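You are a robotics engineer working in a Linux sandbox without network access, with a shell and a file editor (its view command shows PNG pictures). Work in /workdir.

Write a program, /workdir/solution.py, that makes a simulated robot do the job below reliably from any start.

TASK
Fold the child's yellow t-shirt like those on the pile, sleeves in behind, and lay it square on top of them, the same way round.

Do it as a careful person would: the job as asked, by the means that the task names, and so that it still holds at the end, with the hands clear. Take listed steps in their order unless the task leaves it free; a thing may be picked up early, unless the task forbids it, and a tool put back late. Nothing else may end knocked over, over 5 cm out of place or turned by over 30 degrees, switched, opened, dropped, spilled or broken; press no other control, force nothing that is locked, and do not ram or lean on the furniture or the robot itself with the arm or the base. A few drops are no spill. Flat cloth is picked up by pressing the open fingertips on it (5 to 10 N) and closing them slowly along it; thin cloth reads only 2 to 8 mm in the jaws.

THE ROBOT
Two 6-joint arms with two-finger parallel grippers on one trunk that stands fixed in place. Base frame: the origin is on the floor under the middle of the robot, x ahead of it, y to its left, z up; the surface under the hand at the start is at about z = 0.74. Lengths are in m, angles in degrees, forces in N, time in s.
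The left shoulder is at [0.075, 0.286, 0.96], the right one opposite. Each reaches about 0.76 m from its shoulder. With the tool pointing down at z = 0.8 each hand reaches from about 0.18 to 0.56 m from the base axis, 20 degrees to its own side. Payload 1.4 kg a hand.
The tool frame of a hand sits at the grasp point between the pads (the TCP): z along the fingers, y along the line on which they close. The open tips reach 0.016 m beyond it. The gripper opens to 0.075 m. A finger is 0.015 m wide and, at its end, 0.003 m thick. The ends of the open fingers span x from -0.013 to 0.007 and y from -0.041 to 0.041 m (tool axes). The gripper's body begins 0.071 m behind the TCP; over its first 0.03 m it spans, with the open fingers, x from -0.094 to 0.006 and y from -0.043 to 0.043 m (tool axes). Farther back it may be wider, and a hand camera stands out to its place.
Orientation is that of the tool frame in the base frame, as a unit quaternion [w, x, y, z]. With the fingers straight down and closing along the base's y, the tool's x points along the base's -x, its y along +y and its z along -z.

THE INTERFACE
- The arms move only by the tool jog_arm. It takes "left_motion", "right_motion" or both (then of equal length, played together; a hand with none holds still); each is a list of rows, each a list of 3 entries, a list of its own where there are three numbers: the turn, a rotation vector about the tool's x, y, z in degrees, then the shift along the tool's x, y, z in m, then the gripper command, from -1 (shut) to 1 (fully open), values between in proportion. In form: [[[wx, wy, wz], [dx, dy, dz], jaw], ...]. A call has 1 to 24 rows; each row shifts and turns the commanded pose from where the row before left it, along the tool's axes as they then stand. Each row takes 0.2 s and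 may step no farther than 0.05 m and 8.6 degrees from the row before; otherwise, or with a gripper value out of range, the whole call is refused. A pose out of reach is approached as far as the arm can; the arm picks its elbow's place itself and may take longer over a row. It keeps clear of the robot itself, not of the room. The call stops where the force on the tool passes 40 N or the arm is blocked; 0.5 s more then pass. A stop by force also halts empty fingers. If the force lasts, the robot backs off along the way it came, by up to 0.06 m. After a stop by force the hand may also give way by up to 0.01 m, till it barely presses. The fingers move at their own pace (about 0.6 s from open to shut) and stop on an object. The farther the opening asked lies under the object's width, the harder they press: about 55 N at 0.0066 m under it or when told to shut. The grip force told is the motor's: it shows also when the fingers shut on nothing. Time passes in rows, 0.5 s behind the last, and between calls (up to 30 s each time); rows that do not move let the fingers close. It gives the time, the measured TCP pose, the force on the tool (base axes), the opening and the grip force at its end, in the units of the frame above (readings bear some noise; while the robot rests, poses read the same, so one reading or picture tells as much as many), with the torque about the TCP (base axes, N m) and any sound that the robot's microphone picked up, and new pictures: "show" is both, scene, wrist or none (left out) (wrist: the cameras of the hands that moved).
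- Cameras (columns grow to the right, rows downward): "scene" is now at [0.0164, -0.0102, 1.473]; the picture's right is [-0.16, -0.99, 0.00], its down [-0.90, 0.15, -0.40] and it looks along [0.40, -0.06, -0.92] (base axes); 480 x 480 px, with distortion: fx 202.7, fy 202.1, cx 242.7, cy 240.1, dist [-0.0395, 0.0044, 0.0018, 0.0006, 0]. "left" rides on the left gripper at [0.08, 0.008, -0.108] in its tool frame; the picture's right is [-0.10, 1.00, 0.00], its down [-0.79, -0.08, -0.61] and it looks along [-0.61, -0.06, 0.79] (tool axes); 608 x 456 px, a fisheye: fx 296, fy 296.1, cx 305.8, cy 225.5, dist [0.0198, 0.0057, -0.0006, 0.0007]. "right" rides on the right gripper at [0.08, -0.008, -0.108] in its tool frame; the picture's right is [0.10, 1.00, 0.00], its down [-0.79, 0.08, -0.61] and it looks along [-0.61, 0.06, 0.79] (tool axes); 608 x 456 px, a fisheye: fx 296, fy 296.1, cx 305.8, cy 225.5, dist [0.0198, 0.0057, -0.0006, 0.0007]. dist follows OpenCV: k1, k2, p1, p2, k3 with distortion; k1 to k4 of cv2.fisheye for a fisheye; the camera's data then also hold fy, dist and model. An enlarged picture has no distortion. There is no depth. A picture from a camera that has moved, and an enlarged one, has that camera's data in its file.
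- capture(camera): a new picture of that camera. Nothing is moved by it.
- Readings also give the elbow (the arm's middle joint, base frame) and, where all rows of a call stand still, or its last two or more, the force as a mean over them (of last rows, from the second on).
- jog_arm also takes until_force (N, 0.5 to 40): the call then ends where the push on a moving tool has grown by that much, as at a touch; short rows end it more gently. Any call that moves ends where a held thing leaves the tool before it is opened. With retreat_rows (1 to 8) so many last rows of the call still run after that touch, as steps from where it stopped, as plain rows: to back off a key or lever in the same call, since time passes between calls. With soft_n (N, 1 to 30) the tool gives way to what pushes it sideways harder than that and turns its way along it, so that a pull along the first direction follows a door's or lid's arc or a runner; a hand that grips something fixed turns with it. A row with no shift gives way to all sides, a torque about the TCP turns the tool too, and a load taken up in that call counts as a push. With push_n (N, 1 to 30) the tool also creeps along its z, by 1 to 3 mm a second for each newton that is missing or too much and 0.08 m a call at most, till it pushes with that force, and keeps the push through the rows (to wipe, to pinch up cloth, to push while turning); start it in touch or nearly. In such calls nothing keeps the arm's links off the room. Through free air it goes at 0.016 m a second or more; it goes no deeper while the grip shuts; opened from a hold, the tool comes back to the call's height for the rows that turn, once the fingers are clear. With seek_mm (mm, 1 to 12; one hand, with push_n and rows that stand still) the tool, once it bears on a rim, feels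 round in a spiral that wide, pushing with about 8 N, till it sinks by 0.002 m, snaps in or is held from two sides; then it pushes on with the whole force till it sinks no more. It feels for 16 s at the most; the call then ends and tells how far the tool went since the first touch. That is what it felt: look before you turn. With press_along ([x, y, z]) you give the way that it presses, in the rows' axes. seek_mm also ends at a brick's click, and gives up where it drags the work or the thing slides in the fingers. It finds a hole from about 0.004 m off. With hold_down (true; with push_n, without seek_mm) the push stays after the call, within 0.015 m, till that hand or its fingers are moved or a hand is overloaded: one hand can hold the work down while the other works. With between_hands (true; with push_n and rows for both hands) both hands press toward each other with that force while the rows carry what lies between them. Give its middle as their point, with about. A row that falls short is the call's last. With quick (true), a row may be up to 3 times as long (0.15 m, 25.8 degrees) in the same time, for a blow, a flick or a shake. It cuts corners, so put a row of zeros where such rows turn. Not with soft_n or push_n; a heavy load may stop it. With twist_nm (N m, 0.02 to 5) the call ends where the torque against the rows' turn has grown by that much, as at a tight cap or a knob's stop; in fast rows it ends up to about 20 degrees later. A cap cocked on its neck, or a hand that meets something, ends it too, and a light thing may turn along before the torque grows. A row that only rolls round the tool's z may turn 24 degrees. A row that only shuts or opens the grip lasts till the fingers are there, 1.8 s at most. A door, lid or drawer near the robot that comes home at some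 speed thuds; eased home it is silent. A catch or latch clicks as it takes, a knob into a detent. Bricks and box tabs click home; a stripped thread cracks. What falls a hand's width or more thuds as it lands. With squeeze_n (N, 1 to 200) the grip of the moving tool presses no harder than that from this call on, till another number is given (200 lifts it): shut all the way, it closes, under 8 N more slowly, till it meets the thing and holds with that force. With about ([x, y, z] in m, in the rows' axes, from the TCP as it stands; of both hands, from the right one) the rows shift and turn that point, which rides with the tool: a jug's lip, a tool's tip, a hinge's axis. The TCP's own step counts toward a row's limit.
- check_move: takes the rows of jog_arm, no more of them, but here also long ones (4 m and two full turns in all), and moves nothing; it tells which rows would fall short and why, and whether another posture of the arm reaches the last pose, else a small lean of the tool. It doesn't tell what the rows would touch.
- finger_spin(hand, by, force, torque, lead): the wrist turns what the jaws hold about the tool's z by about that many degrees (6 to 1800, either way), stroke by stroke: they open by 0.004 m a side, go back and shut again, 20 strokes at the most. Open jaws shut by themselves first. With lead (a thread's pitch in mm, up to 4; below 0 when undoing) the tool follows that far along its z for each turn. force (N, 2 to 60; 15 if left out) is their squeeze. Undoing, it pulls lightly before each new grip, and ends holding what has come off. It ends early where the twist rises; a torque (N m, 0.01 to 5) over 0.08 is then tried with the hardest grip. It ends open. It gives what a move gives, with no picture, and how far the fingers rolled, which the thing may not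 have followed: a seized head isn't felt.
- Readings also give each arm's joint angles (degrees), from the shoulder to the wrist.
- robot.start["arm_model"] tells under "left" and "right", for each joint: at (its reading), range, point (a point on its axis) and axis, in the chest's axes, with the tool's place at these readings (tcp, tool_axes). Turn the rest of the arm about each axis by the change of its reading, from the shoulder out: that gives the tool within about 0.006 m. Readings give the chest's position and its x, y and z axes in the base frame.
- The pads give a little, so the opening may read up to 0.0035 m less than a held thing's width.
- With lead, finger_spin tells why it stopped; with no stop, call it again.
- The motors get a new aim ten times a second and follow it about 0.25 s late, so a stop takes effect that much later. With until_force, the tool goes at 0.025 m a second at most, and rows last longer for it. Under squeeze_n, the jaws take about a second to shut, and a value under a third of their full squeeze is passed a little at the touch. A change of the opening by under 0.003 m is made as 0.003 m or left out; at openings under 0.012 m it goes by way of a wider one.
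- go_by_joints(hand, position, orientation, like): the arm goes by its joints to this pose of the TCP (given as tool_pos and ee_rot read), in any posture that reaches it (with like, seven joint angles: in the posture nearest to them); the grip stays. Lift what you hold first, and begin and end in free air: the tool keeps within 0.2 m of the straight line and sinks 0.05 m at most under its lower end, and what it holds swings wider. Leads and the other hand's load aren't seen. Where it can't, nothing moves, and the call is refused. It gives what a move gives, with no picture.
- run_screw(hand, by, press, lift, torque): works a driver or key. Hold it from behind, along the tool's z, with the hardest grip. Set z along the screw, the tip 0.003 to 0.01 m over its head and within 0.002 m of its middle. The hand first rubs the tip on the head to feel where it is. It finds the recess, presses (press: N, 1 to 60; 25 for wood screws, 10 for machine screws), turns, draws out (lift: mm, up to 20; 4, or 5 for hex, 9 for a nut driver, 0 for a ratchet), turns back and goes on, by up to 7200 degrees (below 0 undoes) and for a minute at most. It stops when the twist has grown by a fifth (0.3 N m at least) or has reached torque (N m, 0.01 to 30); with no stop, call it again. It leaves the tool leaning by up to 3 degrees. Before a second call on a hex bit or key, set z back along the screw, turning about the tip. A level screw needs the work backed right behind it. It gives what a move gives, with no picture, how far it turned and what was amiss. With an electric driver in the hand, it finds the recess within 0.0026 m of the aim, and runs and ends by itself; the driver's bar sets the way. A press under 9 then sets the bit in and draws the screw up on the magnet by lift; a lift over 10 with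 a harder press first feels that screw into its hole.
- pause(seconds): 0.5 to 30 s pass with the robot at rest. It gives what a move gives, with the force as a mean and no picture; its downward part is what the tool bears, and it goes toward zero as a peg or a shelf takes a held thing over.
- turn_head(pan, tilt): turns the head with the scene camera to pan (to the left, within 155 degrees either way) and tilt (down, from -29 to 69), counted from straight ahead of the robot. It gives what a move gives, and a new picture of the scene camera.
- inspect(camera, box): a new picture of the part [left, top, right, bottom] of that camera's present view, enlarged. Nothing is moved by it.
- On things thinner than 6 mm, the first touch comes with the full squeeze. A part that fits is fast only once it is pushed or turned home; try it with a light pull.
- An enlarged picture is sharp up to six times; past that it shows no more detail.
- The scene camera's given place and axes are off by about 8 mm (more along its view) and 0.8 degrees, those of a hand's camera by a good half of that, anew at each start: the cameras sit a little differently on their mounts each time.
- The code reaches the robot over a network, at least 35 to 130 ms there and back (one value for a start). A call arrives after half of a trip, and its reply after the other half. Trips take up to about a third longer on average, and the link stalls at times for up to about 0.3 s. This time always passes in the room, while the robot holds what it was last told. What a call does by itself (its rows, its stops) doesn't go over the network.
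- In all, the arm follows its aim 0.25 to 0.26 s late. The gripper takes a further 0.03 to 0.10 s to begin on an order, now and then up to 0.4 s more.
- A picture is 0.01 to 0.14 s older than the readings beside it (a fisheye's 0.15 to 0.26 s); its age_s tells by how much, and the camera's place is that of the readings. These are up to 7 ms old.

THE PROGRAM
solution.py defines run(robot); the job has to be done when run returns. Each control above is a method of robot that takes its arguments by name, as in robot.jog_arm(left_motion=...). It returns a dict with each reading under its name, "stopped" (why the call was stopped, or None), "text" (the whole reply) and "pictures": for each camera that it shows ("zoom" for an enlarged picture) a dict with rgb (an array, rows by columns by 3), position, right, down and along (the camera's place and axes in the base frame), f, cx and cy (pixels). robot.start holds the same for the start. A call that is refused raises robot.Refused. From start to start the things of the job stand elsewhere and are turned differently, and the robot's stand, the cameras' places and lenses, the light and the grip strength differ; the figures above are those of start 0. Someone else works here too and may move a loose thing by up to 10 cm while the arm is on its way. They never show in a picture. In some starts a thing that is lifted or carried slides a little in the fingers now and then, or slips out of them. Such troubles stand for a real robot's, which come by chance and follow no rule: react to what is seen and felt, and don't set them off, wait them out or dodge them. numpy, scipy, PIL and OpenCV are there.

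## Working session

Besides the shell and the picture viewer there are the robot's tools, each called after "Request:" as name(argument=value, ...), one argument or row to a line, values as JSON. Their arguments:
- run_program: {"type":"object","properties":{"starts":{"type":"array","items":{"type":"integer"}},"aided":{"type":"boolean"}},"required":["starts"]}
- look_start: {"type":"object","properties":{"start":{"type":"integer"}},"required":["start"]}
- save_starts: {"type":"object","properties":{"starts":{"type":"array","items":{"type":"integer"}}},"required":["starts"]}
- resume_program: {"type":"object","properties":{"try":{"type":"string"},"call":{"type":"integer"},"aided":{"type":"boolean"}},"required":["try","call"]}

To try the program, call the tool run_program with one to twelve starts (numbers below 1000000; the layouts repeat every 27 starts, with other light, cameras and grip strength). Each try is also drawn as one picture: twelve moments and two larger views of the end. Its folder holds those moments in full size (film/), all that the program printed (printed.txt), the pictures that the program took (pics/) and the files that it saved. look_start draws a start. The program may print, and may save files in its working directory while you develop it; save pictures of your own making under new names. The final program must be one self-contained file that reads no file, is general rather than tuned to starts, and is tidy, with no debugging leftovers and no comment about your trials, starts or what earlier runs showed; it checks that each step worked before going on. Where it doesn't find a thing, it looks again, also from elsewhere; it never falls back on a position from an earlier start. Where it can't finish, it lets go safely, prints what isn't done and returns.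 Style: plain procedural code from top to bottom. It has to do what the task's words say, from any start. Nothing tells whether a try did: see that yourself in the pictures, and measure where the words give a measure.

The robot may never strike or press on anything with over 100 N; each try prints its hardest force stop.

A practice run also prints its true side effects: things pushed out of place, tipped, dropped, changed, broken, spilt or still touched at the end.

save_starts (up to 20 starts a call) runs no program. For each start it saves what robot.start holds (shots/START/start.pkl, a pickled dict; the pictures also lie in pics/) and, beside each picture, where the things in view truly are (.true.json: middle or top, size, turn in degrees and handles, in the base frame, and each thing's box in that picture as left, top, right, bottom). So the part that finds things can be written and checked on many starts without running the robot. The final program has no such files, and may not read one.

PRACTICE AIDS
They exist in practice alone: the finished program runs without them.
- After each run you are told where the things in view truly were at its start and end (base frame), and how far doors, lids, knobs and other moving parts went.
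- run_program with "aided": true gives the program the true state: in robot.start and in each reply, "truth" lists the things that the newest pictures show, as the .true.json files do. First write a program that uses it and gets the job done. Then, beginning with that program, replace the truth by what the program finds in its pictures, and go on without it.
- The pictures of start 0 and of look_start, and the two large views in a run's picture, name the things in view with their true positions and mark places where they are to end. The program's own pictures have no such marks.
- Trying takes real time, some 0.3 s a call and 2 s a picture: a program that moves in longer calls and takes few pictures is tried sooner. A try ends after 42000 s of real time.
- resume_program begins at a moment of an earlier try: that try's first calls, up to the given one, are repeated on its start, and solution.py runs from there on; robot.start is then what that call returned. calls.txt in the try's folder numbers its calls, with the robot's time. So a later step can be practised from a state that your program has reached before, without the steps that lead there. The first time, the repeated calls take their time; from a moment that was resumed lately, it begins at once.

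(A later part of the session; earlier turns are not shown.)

```bash
cd /workdir; ls; ls dev; wc -l dev/main.py; cat dev/main.py | sed -n 1,330p
```

```text
dev
pics
runs
shots
solution.py
start0
tools_list.py
_probed.py
an3.py
an_perc.py
dry.py
e1.py
e10.py
e11.py
e2.py
e3.py
e4.py
e5.py
e6.py
e7.py
e8.py
e9.py
geo.py
ik.py
lib0.py
logs.py
main.py
mk.py
mont.py
p1.py
pile0.py
probe.py
rest.py
strip.py
tilt.py
tv.py
675 dev/main.py
"""Fold the yellow t-shirt like those on the pile and lay it on top of them.

1. The shirt is lifted along one side-fold line and laid down crosswise with a
   reversal, which puts both sleeves behind and leaves a strip, face up.
2. The pile stands beyond the left arm's reach, so it is slid in line with the
   strip, its collar end just below the strip's hem.
3. The strip is taken at its middle and drawn low over its own hem onto the
   pile, which halves it with the collar on top.
4. The pile is slid back to where it stood.

Headings are in degrees from the base's x; a garment's heading runs from its hem
to its collar. A place on the table is a pair (xy, heading).
"""
import cv2
import numpy as np
from scipy.ndimage import map_coordinates
from scipy.optimize import least_squares
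from scipy.spatial.transform import Rotation, Slerp

HANDS = ("left", "right")
SIDE = {"left": 1, "right": -1}
UP = np.array([0.0, 0.0, 1.0])
TIP = np.array([-0.003, 0.0, 0.016])  # middle of the fingertips, tool frame
FULL = 0.075                          # widest opening
TABLE = 0.742                         # height of cloth lying flat
PILE_TOP = 0.782
PUSH_HEIGHT = 0.752                   # fingertips level with the pile's lowest shirt
LANE = 85.0                           # heading of the strip
BOTH_LAYERS = 0.0027                  # least opening with front and back in the jaws
EMPTY = 0.0008

# Half of the shirt's pattern: distance from the hem, distance from the middle.
PATTERN = np.array([[0, .1665], [.257, .1665], [.249, .203], [.343, .259], [.408, .150],
                    [.438, .068], [.452, .054], [.440, .035], [.436, 0]])

# Grid on which pictures are laid out as seen from above.
CELL = 0.002
CORNER = np.array([0.05, -0.86])
GRID = np.stack(np.mgrid[:480, :860], -1) * CELL + CORNER

now = {}  # the latest readings, and the opening last asked of each hand
T = dict(vn=0.100, vf=0.106, uf=0.395, more=0.010, back=0.205, hrev=0.19, gap=0.04, inside=0.008, w=0.05,
         h=0.11, bias=0.0, short=0.014, hend=0.028, prof=None, between=True, level=1.0, push=8)


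class Unfinished(Exception):
    """A step of the job could not be done."""


# ---------------------------------------------------------------- geometry

def axes(heading):
    """Unit vectors along a heading and to the left of it."""
    c, s = np.cos(np.radians(heading)), np.sin(np.radians(heading))
    return np.array([c, s]), np.array([-s, c])


def bearing(vector):
    return np.degrees(np.arctan2(vector[1], vector[0]))


def wrap(angle, period=360):
    return (angle + period / 2) % period - period / 2


def at(xy, z):
    return np.array([xy[0], xy[1], z])


def tipped(tilt, toward):
    """Rotation that leans downward fingers by tilt toward a heading."""
    return Rotation.from_rotvec(-np.radians(tilt) * at(axes(toward)[1], 0)).as_matrix()


def aim(yaw, tilt=0, toward=None):
    """Fingers down, closing across yaw, then leaned (toward yaw unless told)."""
    down = Rotation.from_euler("z", yaw, degrees=True).as_matrix() @ np.diag([-1.0, 1.0, -1.0])
    return tipped(tilt, yaw if toward is None else toward) @ down


def shoulder(hand):
    return np.array([0.06, 0.3 * SIDE[hand], 0.96])


def in_reach(hand, position, turn):
    """Whether the arm gets there with some room left in every joint."""
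    upper, fore, cuff = 0.264, 0.252, 0.074
    wrist = position + turn @ [-0.044, 0, -0.166] - shoulder(hand)
    out, across = (at(a, 0) for a in axes(bearing(wrist)))
    fingers = turn[:, 2]
    pitch = np.arctan2(fingers @ out, -fingers[2])
    r, z = wrist @ out - 0.02 - cuff * np.sin(pitch), wrist[2] + cuff * np.cos(pitch)
    span = np.hypot(r, z)
    if not 0.15 < span < 0.508:
        return False
    lift = np.arctan2(r, z) - np.arccos((upper**2 + span**2 - fore**2) / (2 * upper * span))
    elbow = np.pi + 0.24 - np.arccos((upper**2 + fore**2 - span**2) / (2 * upper * fore))
    unrolled = -np.cos(pitch) * out - np.sin(pitch) * UP
    roll = np.arctan2(turn[:, 0] @ np.cross(fingers, unrolled), turn[:, 0] @ unrolled)
    joints = np.abs([lift, elbow, np.pi - pitch - lift - elbow, np.arcsin(fingers @ across), roll])
    return bool(np.all(np.degrees(joints) < [112, 171, 84, 84, 114]))


def reaching(hand, position, turn, opening, toward=None):
    """The pose, its fingers leaned as little as the arm needs to get there."""
    if toward is None:
        toward = bearing(position - shoulder(hand))
    for tilt in range(75):
        leaned = tipped(tilt, toward) @ turn
        if in_reach(hand, position, leaned):
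            return position, leaned, opening
    raise Unfinished(f"the {hand} arm can't reach {np.round(position, 2)}")


def tips_at(hand, point, turn, opening, toward=None):
    """Like reaching, with the middle of the fingertips at the point."""
    turn = reaching(hand, point - turn @ TIP, turn, opening, toward)[1]
    return point - turn @ TIP, turn, opening


# ---------------------------------------------------------------- moving

def pose(hand):
    w, x, y, z = now[hand + "_ee_rot"]
    return np.array(now[hand + "_tool_pos"]), Rotation.from_quat([x, y, z, w]).as_matrix()


def jog(robot, rows, **options):
    """Play rows for one or both hands. False if they were stopped."""
    count = len(next(iter(rows.values())))
    for first in range(0, count, 24):
        part = {hand + "_motion": rows[hand][first:first + 24] for hand in rows}
        now.update(robot.jog_arm(**part, **options))
        for hand in rows:
            now[hand + "_asked"] = (part[hand + "_motion"][-1][2] + 1) * FULL / 2
        if now["stopped"]:
            return False
    return True


def row(opening, turn=(0, 0, 0), shift=(0, 0, 0)):
    return [[float(a) for a in turn], [float(a) for a in shift], float(2 * opening / FULL - 1)]


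def try_move(robot, *keys, step=0.045, **options):
    """Go straight from key to key, each {hand: (position, turn, opening)}. True if it arrived."""
    last = {hand: pose(hand) for hand in keys[0]}
    rows = {hand: [] for hand in keys[0]}
    for key in keys:
        turns = {hand: Rotation.from_matrix(last[hand][1].T @ key[hand][1]) for hand in rows}
        count = 1 + int(max(max(np.linalg.norm(key[hand][0] - last[hand][0]) / step,
                                np.degrees(turns[hand].magnitude()) / 8) for hand in rows))
        for hand in rows:
            position, turn = last[hand]
            bit = turns[hand].as_rotvec() / count
            for _ in range(count):
                rows[hand].append(row(key[hand][2], np.degrees(bit), turn.T @ (key[hand][0] - position) / count))
                turn = turn @ Rotation.from_rotvec(bit).as_matrix()
            last[hand] = key[hand][:2]
    ran = jog(robot, rows, **options)
    return ran and all(np.linalg.norm(pose(hand)[0] - last[hand][0]) < 0.045 for hand in rows)


def move(robot, *keys, **options):
    if not try_move(robot, *keys, **options):
        raise Unfinished(f"a move ended short ({now['stopped'] or 'no way there'})")


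def set_jaws(robot, hands, opening):
    jog(robot, {hand: [row(opening)] * 2 for hand in hands})


def stand_aside(robot):
    """Raise both hands and park them out of the scene camera's view of the table."""
    raised, parked = {}, {}
    for hand in HANDS:
        side, opening = SIDE[hand], now[hand + "_asked"]
        parked[hand] = np.array([0.15, 0.60 * side, 1.0]), aim(70 * side), opening
        position = pose(hand)[0]
        if np.linalg.norm(position - parked[hand][0]) > 0.15:
            xy = np.clip(position[:2] + [0, 0.1 * side], [0.3, -0.58], [0.45, 0.58])
            raised[hand] = reaching(hand, at(xy, 0.95), aim(bearing(xy - shoulder(hand)[:2])), opening)
        else:
            raised[hand] = parked[hand]
    move(robot, raised, parked, step=0.049)


# ---------------------------------------------------------------- seeing

def lens(camera):
    matrix = [[camera["f"], 0, camera["cx"]], [0, camera.get("fy", camera["f"]), camera["cy"]], [0, 0, 1]]
    basis = np.array([camera["right"], camera["down"], camera["along"]])
    return np.array(matrix, float), np.array(camera.get("dist", np.zeros(5)), float), basis


def pixels_of(camera, points):
    """Where points lie in a scene picture, its slight distortion aside."""
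    matrix, _, basis = lens(camera)
    seen = (points - camera["position"]) @ basis.T @ matrix.T
    return seen[..., :2] / np.maximum(seen[..., 2:], 1e-6)


def rays_of(camera, pixels):
    matrix, dist, basis = lens(camera)
    undistort = cv2.fisheye.undistortPoints if camera.get("model") == "fisheye" else cv2.undistortPoints
    flat = undistort(pixels.astype(float).reshape(-1, 1, 2), matrix, dist).reshape(-1, 2)
    rays = np.c_[flat, np.ones(len(flat))] @ basis
    return rays / np.linalg.norm(rays, axis=1, keepdims=True)


def meet(origin, rays, z):
    """Where rays meet the level z."""
    return origin[:2] + rays[:, :2] * ((z - origin[2]) / np.minimum(rays[:, 2:], -1e-3))


def colours(camera):
    """Masks of the picture, by hues taken against that of the red table top."""
    level = np.log(cv2.GaussianBlur(camera["rgb"], (0, 0), 0.8) + 4.0)
    green, blue = level[..., 1] - level[..., 0], level[..., 2] - level[..., 1]
    lit = level.max(-1) > np.log(35)
    table = lit & (green > -1.0) & (green < -0.48) & (blue > -0.36)
    if table.sum() > 2000:
        green, blue = green - np.median(green[table]), blue - np.median(blue[table])
    else:
        green, blue = green + 0.66, blue + 0.2
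    return {"yellow": lit & (green > 0.27) & (green < 0.75) & (blue < -0.39),
            "teal": lit & (green > 0.78) & (blue > -0.05),
            "red": lit & (green < 0.2) & (blue > -0.25)}


def from_above(camera, mask, z):
    """The mask laid on the grid, as if all it shows were at the level z."""
    pixels = pixels_of(camera, np.dstack([GRID, np.full(GRID.shape[:2], z)])).astype(np.float32)
    return cv2.remap(mask.astype(np.float32), pixels, None, cv2.INTER_LINEAR) > 0.5


def largest(mask, hull=False):
    """The largest patch of a mask, without thin strays and with its holes filled."""
    solid = cv2.morphologyEx(mask.astype(np.uint8), cv2.MORPH_OPEN, np.ones((3, 3)))
    outlines = cv2.findContours(solid, cv2.RETR_EXTERNAL, cv2.CHAIN_APPROX_NONE)[0]
    patch = np.zeros_like(solid)
    if outlines:
        outline = max(outlines, key=cv2.contourArea)
        cv2.drawContours(patch, [cv2.convexHull(outline) if hull else outline], 0, 1, -1)
    return patch > 0


def distances(mask):
    """Distance of each grid cell from the mask's edge, below zero inside."""
    inside, outside = (cv2.distanceTransform(m.astype(np.uint8), cv2.DIST_L2, 0) for m in (mask, ~mask))
    return np.where(mask, 0.5 - inside, outside - 0.5) * CELL


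def distance_at(field, xy):
    return map_coordinates(field, ((xy - CORNER) / CELL).T, order=1, mode="nearest")


def shirt_edge_rays(camera):
    """Rays through the places where yellow borders on red."""
    masks = colours(camera)
    yellow = cv2.morphologyEx(masks["yellow"].astype(np.uint8), cv2.MORPH_OPEN, np.ones((5, 5)))
    rim = (yellow > cv2.erode(yellow, np.ones((3, 3)))) & (cv2.dilate(masks["red"].astype(np.uint8), np.ones((7, 7))) > 0)
    pixels = np.argwhere(rim)[:, ::-1]
    if len(pixels) < 100:
        return np.zeros((0, 3))
    rays = rays_of(camera, pixels[::1 + len(pixels) // 700])
    return rays[rays[:, 2] < -0.25]


def pattern_mask(hem, heading):
    outline = hem + np.vstack([PATTERN, PATTERN[-2::-1] * [1, -1]]) @ np.array(axes(heading))
    cells = np.round((outline - CORNER)[:, ::-1] / CELL * 16).astype(np.int32)
    return cv2.fillPoly(np.zeros(GRID.shape[:2], np.uint8), [cells], 1, shift=4) > 0


def find_shirt(camera):
    """The open shirt, by fitting its pattern to the outline in the picture."""
    masks = colours(camera)
    patch = largest(from_above(camera, masks["yellow"], TABLE))
    if patch.sum() * CELL**2 < 0.1:
        return None
    points = meet(np.array(camera["position"]), shirt_edge_rays(camera), TABLE)
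    points = points[np.abs(distance_at(distances(patch), points)) < 0.008]
    anchor = np.array([0.3, 0.0])
    field = distances(pattern_mask(anchor, 0))

    def misfit(place):
        return distance_at(field, anchor + (points - place[:2]) @ np.array(axes(place[2])).T)

    fits = [least_squares(misfit, [*(GRID[patch].mean(0) - PATTERN[:, 0].max() / 2 * axes(heading)[0]), heading],
                          loss="soft_l1", f_scale=0.003, x_scale=[0.01, 0.01, 2]) for heading in range(-60, 61, 30)]
    best = min(fits, key=lambda fit: fit.cost)
    if np.percentile(np.abs(best.fun), 80) > 0.012:
        return None
    hem, heading = best.x[:2], best.x[2]
    motif = patch & from_above(camera, masks["red"], TABLE)
    return {"hem": hem, "heading": heading, "edges": distances(pattern_mask(hem, heading) & ~motif), "top": TABLE}


def find_strip(camera):
    """The shirt with its sides folded in: its middle line, ends and width."""
    masks, top = colours(camera), TABLE + 0.006
    patch = largest(from_above(camera, masks["yellow"], top))
    points = GRID[patch]
    if len(points) * CELL**2 < 0.05:
        return None
    middle = points.mean(0)
    heading = LANE + wrap(bearing(np.linalg.svd(points - middle, full_matrices=False)[2][0]) - LANE, 180)
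    along, across = np.array(axes(heading)) @ (points - middle).T
    stations = np.linspace(along.min() + 0.03, along.max() - 0.06, 9)
    sides = np.array([np.percentile(across[np.abs(along - s) < 0.01], [1, 99]) for s in stations])
    slope, offset = np.polyfit(stations, sides.mean(1), 1)
    middle, heading = middle + offset * axes(heading)[1], heading + np.degrees(slope)
    along = (points - middle) @ axes(heading)[0]
    hem, length = middle + np.percentile(along, 1) * axes(heading)[0], np.ptp(np.percentile(along, [1, 99.9]))
    motif = patch & from_above(camera, masks["red"], top)
    return {"hem": hem, "heading": heading, "length": length, "widths": np.ptp(sides, axis=1),
            "points": points, "edges": distances(patch & ~motif), "top": top}


def footprint(camera, mask, top):
    """Place and size of a folded shirt. The red motif lies at its folded end."""
    mask = mask & largest(colours(camera)["red"], hull=True)
    cloth = from_above(camera, mask, top)
    patch = largest(cloth, hull=True) & largest(from_above(camera, mask, top - 0.014), hull=True)
    points = GRID[patch]
    if not 0.03 < len(points) * CELL**2 < 0.075:
        return None
    angle = cv2.minAreaRect((points * 1000).astype(np.float32))[2]
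    to_collar = bearing(GRID[patch & cloth].mean(0) - points.mean(0))
```

```bash
cd /workdir; sed -n 330,680p dev/main.py
```

```text
    to_collar = bearing(GRID[patch & cloth].mean(0) - points.mean(0))
    heading = wrap(to_collar + wrap(angle - to_collar, 90))
    frame = np.array(axes(heading))
    low, high = np.percentile(points @ frame.T, [0.5, 99.5], axis=0)
    length, width = high - low + CELL
    return {"middle": (low + high) / 2 @ frame, "heading": heading, "length": length, "width": width}


def find_pile(camera):
    return footprint(camera, colours(camera)["teal"], PILE_TOP)


def find_loaded_pile(camera):
    masks = colours(camera)
    cloth = cv2.morphologyEx((masks["teal"] | masks["yellow"]).astype(np.uint8), cv2.MORPH_CLOSE, np.ones((7, 7)))
    return footprint(camera, cloth > 0, PILE_TOP + 0.008)


def look(robot, middle=(0.45, -0.1), radius=0.72):
    """An enlarged scene picture of a stretch of the table."""
    corners = [at(np.add(middle, (dx, dy)), TABLE) for dx in (-0.3, 0.3) for dy in (-radius, radius)]
    pixels = pixels_of(now["scene"], np.array(corners))
    half = min(np.ptp(pixels, axis=0).max() / 2, 239)
    centre = np.clip((pixels.min(0) + pixels.max(0)) / 2, half, 479 - half)
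    box = [int(a) for a in (*(centre - half), *(centre + half))]
    return robot.inspect(camera="scene", box=box)["pictures"]["zoom"]


def turn_head(robot, pan, tilt):
    now.update(robot.turn_head(pan=pan, tilt=tilt))
    now["scene"] = now["pictures"]["scene"]


def search(robot, finder, name, *near):
    """Look where the thing should be, then over the whole table from three sides."""
    found = finder(look(robot, *near))
    if found is None:
        for pan, tilt in ((-25, 52), (25, 52), (0, 60)):
            turn_head(robot, pan, tilt)
            found = finder(look(robot)) or found
    if found is None:
        raise Unfinished(f"the {name} can't be made out")
    return found


def hand_error(robot, hand, garment):
    """How far the hand truly lies from its reading (shift, turn), judged by the garment's
    edges in its own camera. None if they aren't where the scene camera saw them."""
    camera = robot.capture(camera=hand)["pictures"][hand]
    tool, origin, rays = pose(hand)[0], np.array(camera["position"]), shirt_edge_rays(camera)

    def misfit(error, rays):
        turn = Rotation.from_rotvec(error[3:])
        eye, turned = tool + error[:3] + turn.apply(origin - tool), turn.apply(rays)
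        gaps = [distance_at(garment["edges"], meet(eye, turned, z)) for z in (TABLE, garment["top"])]
        return np.minimum(*gaps) * np.abs(rays[:, 2])**1.5 * 1000

    error, prior = np.zeros(6), np.array([200, 200, 300, 40, 40, 40])
    for gate, scale in ((30, 4), (10, 1.5), (4, 1)):
        near = rays[np.abs(misfit(error, rays)) < gate] if len(rays) else rays
        if len(near) < 80:
            return None
        error = least_squares(lambda e: np.r_[misfit(e, near), e * prior], error,
                              loss="soft_l1", f_scale=scale, x_scale=1 / prior).x
    now["fit"] = hand, error, len(near) / len(rays), np.median(np.abs(misfit(error, near)))
    if len(near) < 0.5 * len(rays) or np.linalg.norm(error[:3]) > 0.045 or np.linalg.norm(error[3:]) > 0.2:
        return None
    return error[:3], Rotation.from_rotvec(error[3:]).as_matrix()


# ---------------------------------------------------------------- cloth

def pinch(robot, hand, xy, turn, opening, error, least):
    """Press the open fingertips on the cloth and close them, till enough of it is held."""
    shift, skew = error
    closing = turn[:, 1]
    roll = -T['level'] * np.degrees(np.arcsin((skew @ closing)[2]))
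    for attempt in range(4):
        level = tipped(np.clip(roll, -8, 8), bearing(closing)) @ turn
        low, high = (at(xy, TABLE + above) - shift - level @ TIP for above in (0.009, 0.03))
        move(robot, {hand: (high, level, opening)})
        move(robot, {hand: (low, level, opening)})
        before, actual = pose(hand)
        rows = [row(w) for w in [opening] * 3 + list(np.linspace(opening, 0, 4))]
        jog(robot, {hand: rows}, push_n=T['push'] + min(attempt, 2), press_along=(-actual[2]).tolist())
        if now[hand + "_grip_width"] >= (least if attempt < 3 else EMPTY):
            return
        # The hand is drawn toward the finger that bears harder: raise that one.
        roll += np.clip((pose(hand)[0] - before) @ closing * 500, -4, 4)
        set_jaws(robot, [hand], opening)
        opening = min(opening + 0.008, FULL)
    raise Unfinished(f"the {hand} hand gets no hold of the cloth")


def take(robot, garment, spots, opening, least):
    """Take hold at spots {hand: (xy, turn)}. Gives each hand's error, or None if the garment has moved."""
    between = {hand: reaching(hand, at(shoulder(hand)[:2] + 0.6 * (xy - shoulder(hand)[:2]) + [0.1, 0], 0.95),
                              aim(bearing(xy - shoulder(hand)[:2])), opening) for hand, (xy, _) in spots.items()}
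    move(robot, between, {hand: tips_at(hand, at(xy, TABLE + 0.09), turn, opening) for hand, (xy, turn) in spots.items()})
    now.update(robot.pause(seconds=0.5))
    errors = {hand: hand_error(robot, hand, garment) for hand in HANDS}
    if any(error is None for error in errors.values()):
        return None
    for hand, (xy, turn) in spots.items():
        pinch(robot, hand, xy, turn, opening, errors[hand], least)
    return {hand: errors[hand][0] for hand in HANDS}


def carry_cloth(robot, *keys, step, **options):
    move(robot, *keys, step=step, **options)
    if min(now[hand + "_grip_width"] for hand in HANDS) < EMPTY:
        raise Unfinished("the shirt slipped out of the fingers")


def fold_sleeves(robot):
    """Lift the shirt by its left fold line and lay it crosswise as a strip, sleeves behind."""
    for _ in range(3):
        shirt = search(robot, find_shirt, "open yellow shirt")
        heading, (along, across) = shirt["heading"], axes(shirt["heading"])
        near = shirt["hem"] + 0.035 * along + T['vn'] * across
        far = shirt["hem"] + T['uf'] * along + T['vf'] * across
        yaw = heading - (12 if near[1] > 0.05 else 0)  # keeps the wrists apart
        spots = {"left": (far, reaching("left", at(far, TABLE + 0.01), aim(yaw, 33), 0, yaw)[1]),
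                 "right": (near, reaching("right", at(near, TABLE + 0.01), aim(yaw), 0, yaw)[1])}
        errors = take(robot, shirt, spots, 0.05, BOTH_LAYERS)
        if errors:
            break
        stand_aside(robot)
    else:
        raise Unfinished("the shirt isn't where it was seen")

    start = pose("right")[0][:2]
    span = np.linalg.norm(pose("left")[0][:2] - start) + 0.004
    lane, lane_left = axes(LANE)
    end = np.array([max(0.375, shirt["hem"][0] + 0.075), 0.035]) + 0.035 * lane + 0.095 * lane_left

    def hold(xy, heading, height, tilt=20, extra=0.0, opening=0.0):
        along, across = axes(heading)
        return {"right": reaching("right", at(xy, TABLE + height), aim(heading), opening),
                "left": reaching("left", at(xy + span * along - extra * across, TABLE + height + extra),
                                 aim(heading, tilt), opening)}

    def over_lane(out, height, extra=0.0, opening=0.0):
        return hold(end - out * lane_left, LANE, height, extra=extra, opening=opening)

    top, turning, out, extra = 0.37, T['hrev'], T['back'], T['more']
    carry_cloth(robot, hold(start - 0.05 * across, heading, 0.09, 33),
                hold(np.array([max(start[0], 0.25), start[1] / 2 - 0.06]), heading + 5, 0.2, 33),
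                hold(np.array([0.26, -0.08]), 20, 0.31, 33), hold(np.array([0.27, -0.10]), 45, 0.36, 30),
                hold(np.array([0.30, -0.04]), 70, top, 25), over_lane(0, top, extra / 2), step=0.035)
    # Going out lays down the lower sleeve; coming back covers it and turns the other one under.
    carry_cloth(robot, *[over_lane(out * s, top + (turning - top) * s, extra) for s in (1 / 3, 2 / 3, 1)], step=0.033)
    carry_cloth(robot, *[over_lane(out + (0.02 - out) * s, turning + (0.035 - turning) * s, extra * (1 - s))
                         for s in (1 / 3, 2 / 3, 1)], over_lane(0, 0.028), step=0.03)
    set_jaws(robot, HANDS, 0.03)
    move(robot, over_lane(-0.02, 0.045, opening=0.03), over_lane(-0.025, 0.12, opening=0.03))
    stand_aside(robot)


def look_at_strip(robot):
    return search(robot, find_strip, "shirt with its sleeves folded in", (0.4, 0.2), 0.36)


def fold_onto_pile(robot, pile):
    """Take the strip by both edges at its middle and draw it over its hem onto the pile."""
    for _ in range(3):
        strip = look_at_strip(robot)
        heading, (along, across) = strip["heading"], axes(strip["heading"])
        middle = strip["hem"] + (strip["length"] / 2 + T['bias']) * along
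        band = strip["points"][np.abs((strip["points"] - middle) @ along) < 0.012] - middle
        low, high = np.percentile(band @ across, [1, 99])
        grips = {"left": middle + (low + T['inside']) * across, "right": middle + (high - T['inside']) * across}
        yaws = {"left": heading - 180, "right": heading}
        spots = {hand: (xy, reaching(hand, at(xy, TABLE + 0.01), aim(yaws[hand], 25), 0, yaws[hand])[1])
                 for hand, xy in grips.items()}
        errors = take(robot, strip, spots, T['w'], BOTH_LAYERS)
        if errors:
            break
        stand_aside(robot)
    else:
        raise Unfinished("the strip isn't where it was seen")

    held = {hand: (pose(hand)[0] + pose(hand)[1] @ TIP + errors[hand])[:2] for hand in HANDS}
    half = abs((held["right"] - held["left"]) @ across) / 2 + 0.004
    start = (held["left"] + held["right"]) / 2
    end = pile["middle"] - (pile["length"] / 2 - T['short']) * axes(pile["heading"])[0]
    way = np.linalg.norm(end - start)

    def hold(gone, height, apart=0.0, opening=0.0):
        share = gone / way
        towards = heading + (pile["heading"] - heading) * share
        key = {}
        for hand in HANDS:
            xy = start + (end - start) * share - SIDE[hand] * (half + apart) * axes(towards)[1]
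            yaw = yaws[hand] + towards - heading
            key[hand] = tips_at(hand, at(xy, TABLE + height) - errors[hand], aim(yaw, 25), opening, yaw)
        return key

    h = T['h']; down = PILE_TOP - TABLE + T['hend'] - 0.012
    prof = T['prof'] or [(h * 0.6, h * 0.8), (h * 1.1, h), (0.26, h), (-0.10, h), (-0.03, max(0.08, h * 0.7))]
    keys = [hold(s if s > 0 else way + s, z - 0.012) for s, z in prof]
    carry_cloth(robot, *keys[:3], step=0.025, show="wrist")
    carry_cloth(robot, *keys[3:], hold(way, down), step=0.025, show="wrist")
    set_jaws(robot, HANDS, 0.03)
    move(robot, hold(way, down + 0.012, 0.015, 0.03), hold(way, down + 0.08, 0.025, 0.03))
    stand_aside(robot)


# ---------------------------------------------------------------- the pile

def route(middle, heading, way, wanted, arrived):
    """Places that the pile passes when pushed on its side (way: 1 to its left, -1 to its
    right) while it is steered gently toward the heading wanted."""
    places = [(middle, heading)]
    while not arrived(middle, heading) and len(places) < 45:
        heading += np.clip(wanted(middle) - heading, -2.3, 2.3)
        middle = middle + 0.01 * way * axes(heading)[1]
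        places.append((middle, heading))
    return places


def route_in(middle, heading):
    """From a place on the right to where both hands reach the pile."""
    return route(middle, heading, 1, lambda xy: np.clip((xy[0] - 0.41) * 200, -20, 25), lambda xy, _: xy[1] > -0.255)


def route_to(middle, heading, goal):
    way = np.sign((goal - middle) @ axes(heading)[1])
    beyond = goal + 0.04 * (goal - middle) / np.linalg.norm(goal - middle)
    return way, route(middle, heading, way, lambda xy: heading + wrap(bearing(beyond - xy) - 90 * way - heading),
                      lambda xy, towards: way * (goal - xy) @ axes(towards)[1] < 0.005)


def push_pile(robot, size, way, places):
    """Slide the pile along places with the flat side of the right hand's fingers."""
    def behind(place, gap, above=0.0):
        middle, heading = place
        point = at(middle - way * (size["width"] / 2 + 0.008 + gap) * axes(heading)[1], PUSH_HEIGHT + above)
        position, turn, _ = tips_at("right", point, aim(heading - 90 * way, -10), 0, heading)
        # The fingers spread only as far as both tips stay on the lowest shirt.
        return {"right": (position, turn, min(FULL, 0.008 / max(abs(turn[2, 1]), 0.01)))}

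    first = behind(places[0], 0.04, 0.10)
    xy = np.clip(first["right"][0][:2], [0.3, -0.55], [0.42, 0])
    move(robot, {"right": reaching("right", at(xy, 0.94), aim(-20 - 30 * way), FULL)}, first)
    if try_move(robot, behind(places[0], 0.04, 0.02), behind(places[0], 0.025, 0.012), until_force=12):
        move(robot, behind(places[0], 0, 0.002))
        for i in range(0, len(places) - 1, 8):
            part = places[i:i + 9]
            try_move(robot, *[behind(place, 0) for place in part[2:-1:2] + part[-1:]], step=0.025)
        move(robot, behind(places[-1], 0.03, 0.008), behind(places[-1], 0.035, 0.11))
    else:
        move(robot, first)
    stand_aside(robot)


def carry_pile(robot, size, pile, goal, goal_heading):
    """Slide and turn the pile between the shut fingertips of both hands."""
    middle, heading = pile["middle"], pile["heading"]
    by_ends = heading + goal_heading > 100
    half = size["length" if by_ends else "width"] / 2 + 0.003
    nearer = 0 if by_ends else np.clip(max(middle[0], goal[0]) - 0.42, 0, 0.07)

    def clamp(share, gap, above=0.0):
        yaw = heading + (goal_heading - heading) * share - 90 * by_ends
        along, across = axes(yaw)
        centre = middle + (goal - middle) * share - nearer * along
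        return {hand: tips_at(hand, at(centre + SIDE[hand] * (half + gap) * across, PUSH_HEIGHT + above),
                              aim(yaw, 33, yaw - 90 * SIDE[hand]), 0, yaw) for hand in HANDS}

    first = clamp(0, 0.05, 0.115)
    move(robot, {hand: reaching(hand, np.array([0.33, 0.25 * SIDE[hand] + middle[1] * 0.7, 0.95]), aim(0), 0)
                 for hand in HANDS}, first, step=0.049)
    if try_move(robot, clamp(0, 0.04, 0.05), clamp(0, 0.035, 0.015), clamp(0, 0.02, 0.008), step=0.03):
        count = 1 + int(max(abs(goal_heading - heading) / 8, np.linalg.norm(goal - middle) / 0.03))
        if T['between']:
            move(robot, clamp(0, 0, 0.001))
            try_move(robot, *[clamp((i + 1) / count, 0, 0.001) for i in range(count)], step=0.03, push_n=4, between_hands=True)
        else:
            try_move(robot, *[clamp(i / count, -0.016, 0.002) for i in range(count + 1)], step=0.03)
        move(robot, clamp(1, 0.02, 0.006), clamp(1, 0.035, 0.03), clamp(1, 0.04, 0.115))
    else:
        move(robot, first)
    stand_aside(robot)


def off_by(pile, goal, goal_heading):
    """The pile's distance from a place, along and across it, and in heading."""
    return np.abs([*(np.array(axes(goal_heading)) @ (pile["middle"] - goal)), wrap(pile["heading"] - goal_heading)])


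def bring_pile(robot, home, goal, goal_heading):
    """Bring the pile into the strip's line. Gives where it then lies."""
    pile = home
    for _ in range(8):
        middle, heading = pile["middle"], pile["heading"]
        if np.all(off_by(pile, goal, goal_heading) < [0.02, 0.008, 4]):
            return pile
        if middle[1] < -0.29:
            push_pile(robot, home, 1, route_in(middle, heading))
        elif middle[0] > 0.46 and heading < 40:
            carry_pile(robot, home, pile, np.array([0.42, middle[1] + 0.04]), heading)
        elif heading < 40:
            carry_pile(robot, home, pile, np.array([0.385, -0.16]), 58)
        else:
            carry_pile(robot, home, pile, goal, goal_heading + 0.1 * (goal_heading - heading))
        pile = search(robot, find_pile, "pile", (0.42, -0.22), 0.36)
    raise Unfinished("the pile doesn't come into line with the shirt")


def return_pile(robot, home, finder):
    """Slide the pile back to where it stood, the same way round."""
    handover, handover_heading = route_in(home["middle"], home["heading"])[-1]
    for _ in range(8):
        pile = search(robot, finder, "pile", (0.42, -0.35), 0.45)
        middle, heading = pile["middle"], pile["heading"]
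        off = off_by(pile, home["middle"], home["heading"])
        if np.hypot(*off[:2]) < 0.025 and off[2] < 18:
            return
        if heading > 62:
            carry_pile(robot, home, pile, np.array([0.385, -0.16]), 43)
        elif middle[1] > -0.29 and np.any(off_by(pile, handover, handover_heading) > [0.02, 0.05, 10]):
            goal = handover if heading < 35 else np.minimum(handover, [0.43, 0])
            carry_pile(robot, home, pile, goal, handover_heading + 0.1 * (handover_heading - heading))
        elif off[1] > 0.015:
            push_pile(robot, home, *route_to(middle, heading, home["middle"]))
        elif np.hypot(*off[:2]) < 0.04 and off[2] < 25:
            return
        else:
            push_pile(robot, home, 1, route_in(middle, heading))
    raise Unfinished("the pile isn't back in its place")


# ---------------------------------------------------------------- the job

def run(robot):
    now.update(robot.start, left_asked=FULL, right_asked=FULL)
    turn_head(robot, 0, 60)
    stand_aside(robot)
    fold_sleeves(robot)
    strip = look_at_strip(robot)
    home = search(robot, find_pile, "pile", (0.42, -0.45), 0.36)
    goal = strip["hem"] - (T['gap'] + home["length"] / 2) * axes(strip["heading"])[0]
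    pile = bring_pile(robot, home, goal, strip["heading"])
    fold_onto_pile(robot, pile)
    return_pile(robot, home, find_loaded_pile)
```

```bash
cd /workdir; cat dev/an_perc.py; cat dev/mk.py; cat dev/dry.py; cat dev/probe.py; cat dev/geo.py; cat dev/logs.py; cat dev/tv.py
```

```text
import sys,glob,re,time; sys.path.insert(0,'/workdir/dev')
import main as M, numpy as np
from geo import loadpic,truthof,trueframe
from logs import runs
np.set_printoptions(precision=3,suppress=True,linewidth=170)
for d in runs(19):
    s=int(d.split('start')[1]); z=sorted(glob.glob(d+'/pics/*zoom.png')); t0=time.time()
    c,u,v=trueframe(truthof(s)['yellow t-shirt']); sh=M.find_shirt(loadpic(z[0])); t1=time.time()
    st=M.find_strip(loadpic(z[1])); P=[re.findall(r'PILE \[(.*?), (.*?), .*?\] (\S+)',l)[0] for l in open(d+'/log.txt') if l.startswith('PILE')]
    out=''
    for f,p in zip(z[2:4],P):
        r=M.find_pile(loadpic(f)); p=np.array(p,float); out+=f" {((r['middle']-p[:2])*1000).round()} {r['heading']-p[2]:.1f} {r['length']:.3f} {r['width']:.3f}" if r else ' none'
    r=M.find_pile(loadpic(z[-1]))
    print(s,((sh['hem']-c)*1000).round(),round(sh['heading']-M.bearing(u),1),f'{t1-t0:.1f}s','|',round(st['heading'],1),round(st['length'],3),st['widths'][[0,4,8]],'|',out,'| end',r['middle'],round(r['heading']))
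import sys,pickle,glob
sig={}
for f in glob.glob('shots/*/start.pkl'):
    d=pickle.load(open(f,'rb')); sig[tuple(d['left_tool_pos'][:2]+d['right_tool_pos'][:2])]=int(f.split('/')[1])
src=''.join(open(f).read() for f in sys.argv[1:])
src+=f"\nSIG={sig}\ndef which(robot):\n    d=robot.start; k=np.array(d['left_tool_pos'][:2]+d['right_tool_pos'][:2])\n    return min((np.abs(np.array(a)-k).sum(),b) for a,b in SIG.items())[1]\n"
open('solution.py','w').write(src)
import sys,pickle,json,runpy,os,numpy as np
sys.path.insert(0,'/workdir/dev')
from scipy.spatial.transform import Rotation as Rot
from geo import truthof
from ik import ik
class Fake:
    class Refused(Exception): pass
    def __init__(s,n):
        s.start=pickle.load(open(f'/workdir/shots/{n}/start.pkl','rb')); s.start['truth']=list(truthof(n).values()); s.r=dict(s.start); s.n=0; s.num=n
    def jog_arm(s,**k):
        r=dict(s.r); s.n+=1
        for h in ['left','right']:
            if h+'_motion' not in k: continue
            q=r[h+'_ee_rot']; R=Rot.from_quat([q[1],q[2],q[3],q[0]]); p=np.array(r[h+'_tool_pos'])
            assert 1<=len(k[h+'_motion'])<=24
            for w,d,j in k[h+'_motion']:
                assert np.linalg.norm(w)<8.6 and np.linalg.norm(d)<0.05 and -1<=j<=1,(w,d,j)
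                p=p+R.apply(d); R=R*Rot.from_rotvec(w,degrees=True)
                a,dd=ik(h,p,R.as_matrix())
                if dd>0.5155 or abs(a[3])>88 or abs(a[5])>118 or a[2]>175 or not 2<a[4]<178: s.bad=getattr(s,'bad',0)+1; s.bad<6 and print('  call',s.n,h,'bad',p.round(3),a.round(0),round(dd,3))
            q=R.as_quat(); r[h+'_ee_rot']=[q[3],*q[:3]]; r[h+'_tool_pos']=p.tolist(); r[h+'_grip_width']=max(0.003,(j+1)*0.0375); n=len(k[h+'_motion'])
        r['time_s']+=n*0.2+0.6; s.r=r; return r
    def check_move(s,**k): return {'text':'every row is in reach'}
    def turn_head(s,**k): return s.r
    def pause(s,**k): return s.r
    def capture(s,**k): return s.r
    def inspect(s,**k):
        from geo import loadpic
        return dict(s.r,truth=list(truthof(s.num if 'folded teal t-shirt' in truthof(s.num) else s.num+27).values()),pictures={'zoom':loadpic('/workdir/runs/009_start4/pics/018_zoom.png')})
for n in map(int,sys.argv[1:]):
    os.chdir('/tmp'); 
    if os.path.exists('log.txt'): os.remove('log.txt')
    f=Fake(n); runpy.run_path('/workdir/solution.py')['run'](f); print(n,'time',round(f.r['time_s'],1),[l.strip() for l in open('log.txt') if 'NO' in l] if os.path.exists('log.txt') else '')
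# dry-runs solution.py on a fake robot, then writes a solution.py that only asks check_move about those poses
import sys,os,runpy,pickle,shutil,numpy as np
args=sys.argv[1:]; sys.argv=sys.argv[:1]
exec(open('/workdir/dev/dry.py').read())
calls=[]
class Rec(Fake):
    def jog_arm(s,**k):
        n=len(k.get('left_motion') or k['right_motion']); rows=[]
        for i in range(n):
            Fake.jog_arm(s,**{a:[k[a][i]] for a in('left_motion','right_motion') if a in k})
            if i%4==3 or i==n-1: rows.append([np.round(s.r[h+x],4).tolist() for h in('left','right') for x in('_tool_pos','_ee_rot')])
        calls.append((s.num,sys._getframe(3).f_code.co_name+'/'+sys._getframe(4).f_code.co_name,rows)); return s.r
os.chdir('/tmp')
for n in map(int,args): runpy.run_path('/workdir/solution.py')['run'](Rec(n))
shutil.copy('/workdir/solution.py','/workdir/dev/_probed.py')
open('/workdir/solution.py','w').write(open('/workdir/dev/lib0.py').read()+f"\nCALLS={calls}\n"+'''
def run(robot):
    init(robot); bad=0
    def P(p,q): return (p,Rot.from_quat([q[1],q[2],q[3],q[0]]).as_matrix())
    for i,(n,tag,rows) in enumerate(CALLS):
        ks=[dict(left=P(r[0],r[1]),right=P(r[2],r[3])) for r in rows]
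        up={h:([ks[0][h][0][0]*0.7+0.1,ks[0][h][0][1]*0.6+(0.1 if h=='left' else -0.1),0.95],ks[0][h][1]) for h in HANDS}
        try: t=check(robot,*ks)['text']
        except Exception as e: t='short ERR '+str(e)
        if 'short' in t: bad+=1; note(n,i,tag,len(ks),t[:330],'\\n     ',[(r[0],r[2]) for r in rows])
    note('bad',bad,'of',len(CALLS))
''')
import numpy as np, cv2, pickle, json
def project(cam, P):
    P=np.asarray(P,float); d=P-np.asarray(cam['position'])
    x,y,z=d@np.asarray(cam['right']),d@np.asarray(cam['down']),d@np.asarray(cam['along'])
    k=cam.get('dist'); fy=cam.get('fy',cam['f'])
    if cam.get('model')=='fisheye':
        r=np.hypot(x,y)+1e-12; t=np.arctan2(r,z)
        s=t*(1+k[0]*t**2+k[1]*t**4+k[2]*t**6+k[3]*t**8)/r
        a,b=x*s,y*s
    else:
        z=np.maximum(z,1e-6); a,b=x/z,y/z
        if k is not None:
            r2=a*a+b*b; g=1+k[0]*r2+k[1]*r2**2+k[4]*r2**3
            a,b=a*g+2*k[2]*a*b+k[3]*(r2+2*a*a), b*g+k[2]*(r2+2*b*b)+2*k[3]*a*b
    return np.stack([cam['cx']+cam['f']*a,cam['cy']+fy*b],-1)
def topview(cam,z=0.742,x0=0.05,x1=1.05,y0=-0.85,y1=0.85,res=0.002):
    xs=np.arange(x1,x0,-res); ys=np.arange(y1,y0,-res)
    X,Y=np.meshgrid(xs,ys,indexing='ij')
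    uv=project(cam,np.stack([X,Y,np.full_like(X,z)],-1)).astype(np.float32)
    return cv2.remap(cam['rgb'],uv[...,0],uv[...,1],cv2.INTER_LINEAR)
def grid(im,x1,y1,res,step=0.1):
    im=im.copy()
    for x in np.arange(-1,1.5,step):
        r=int(round((x1-x)/res))
        if 0<=r<im.shape[0]:
            im[r,::4]=255; cv2.putText(im,f'{x:.2f}',(0,r),0,0.35,(255,255,255))
    for y in np.arange(-1,1.5,step):
        c=int(round((y1-y)/res))
        if 0<=c<im.shape[1]:
            im[::4,c]=255; cv2.putText(im,f'{y:.2f}',(c,10),0,0.35,(255,255,255))
    return im
def loadpic(path):
    c=json.load(open(path[:-4]+'.json')); c['rgb']=cv2.imread(path)[...,::-1].copy(); return c
def save(p,im): cv2.imwrite(p,im[...,::-1])
HALF=np.array([[0,0.1665],[0.257,0.1665],[0.249,0.203],[0.343,0.259],[0.408,0.150],[0.438,0.068],[0.452,0.054],[0.440,0.035],[0.436,0]])
OUT=np.vstack([HALF,HALF[-2::-1]*[1,-1]])
def rays(cam,uv):
    uv=np.asarray(uv,float).reshape(-1,1,2); K=np.array([[cam['f'],0,cam['cx']],[0,cam.get('fy',cam['f']),cam['cy']],[0,0,1.]])
    if cam.get('model')=='fisheye': ab=cv2.fisheye.undistortPoints(uv,K,np.array(cam['dist'],float))
    else: ab=cv2.undistortPoints(uv,K,np.array(cam.get('dist',np.zeros(5)),float))
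    ab=ab.reshape(-1,2)
    return ab[:,:1]*np.array(cam['right'])+ab[:,1:]*np.array(cam['down'])+np.array(cam['along'])
def polydist(P,poly):
    a=poly; b=np.roll(poly,-1,0); e=b-a
    t=np.clip(((P[:,None]-a)*e).sum(-1)/(e*e).sum(-1),0,1); d=P[:,None]-a-t[...,None]*e
    n=np.linalg.norm(d,axis=-1); i=n.argmin(1); r=np.arange(len(P))
    return n[r,i]*np.sign(e[i,0]*d[r,i,1]-e[i,1]*d[r,i,0])
def truthof(s):
    T={}
    for c in ['scene','left','right']:
        for t in json.load(open(f'/workdir/shots/{s}/pics/000_{c}.true.json'))['things']: T[t['name']]=t
    return T
def trueframe(t):
    o=np.array(t['own_corners'])[:,:2]; c=(o[0]+o[1])/2; v=o[0]-o[1]+o[3]-o[2]; v/=np.linalg.norm(v)
    return c,np.array([v[1],-v[0]]),v
import re,glob,sys,numpy as np
def parse(f):
    out=[]; cur=None
    for l in open(f):
        m=re.match(r'\[(\w+)\] t=([\d.]+) real=(\d+) stop=(.*)',l)
        if m: cur=dict(tag=m[1],t=float(m[2]),real=int(m[3]),stop=m[4]); out.append(cur); continue
        m=re.match(r'   ([lr]) p=\[(.*?)\] err_mm=\[(.*?)\] rot=\[(.*?)\] F=\[(.*?)\] w=(\S+) g=(\S+)',l)
        if m: cur[m[1]]=dict(p=np.array(m[2].split(),float),e=np.array(m[3].split(),float),rot=np.array(m[4].split(),float),F=np.array(m[5].split(','),float),w=float(m[6])*1000,g=float(m[7]))
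    return out
def runs(n): return sorted(glob.glob(f'/workdir/runs/{n:03d}_*'),key=lambda d:int(d.split('start')[1].split('_')[0]))
import sys,glob; sys.path.insert(0,'/workdir/dev')
from geo import *
def tvs(files,cols=5,x0=0.1,x1=0.8,y0=-0.35,y1=0.35,res=0.002,z=0.748,out='/tmp/a.png'):
    ims=[]
    for f in files:
        im=topview(loadpic(f),z,x0,x1,y0,y1,res)
        for x in np.arange(0,1,0.1):
            for y in np.arange(-0.8,0.8,0.1): cv2.circle(im,(int(round((y1-y)/res)),int(round((x1-x)/res))),1,(255,255,255),-1)
        cv2.putText(im,f.split('/')[-3][4:]+' '+f.split('/')[-1][:3],(3,14),0,0.5,(0,255,255),1); ims.append(im)
    rows=[np.hstack(ims[i:i+cols]) for i in range(0,len(ims),cols)]; W=rows[0].shape[1]
    save(out,np.vstack([np.pad(r,((0,0),(0,W-r.shape[1]),(0,0))) for r in rows]))
def runs(n): return sorted(glob.glob(f'/workdir/runs/{n:03d}_*'),key=lambda d:int(d.split('start')[1].split('_')[0]))
def last(n,kind='zoom',i=-1): return [sorted(glob.glob(f'{d}/pics/*{kind}.png'))[i] for d in runs(n) if glob.glob(f'{d}/pics/*{kind}.png')]
```

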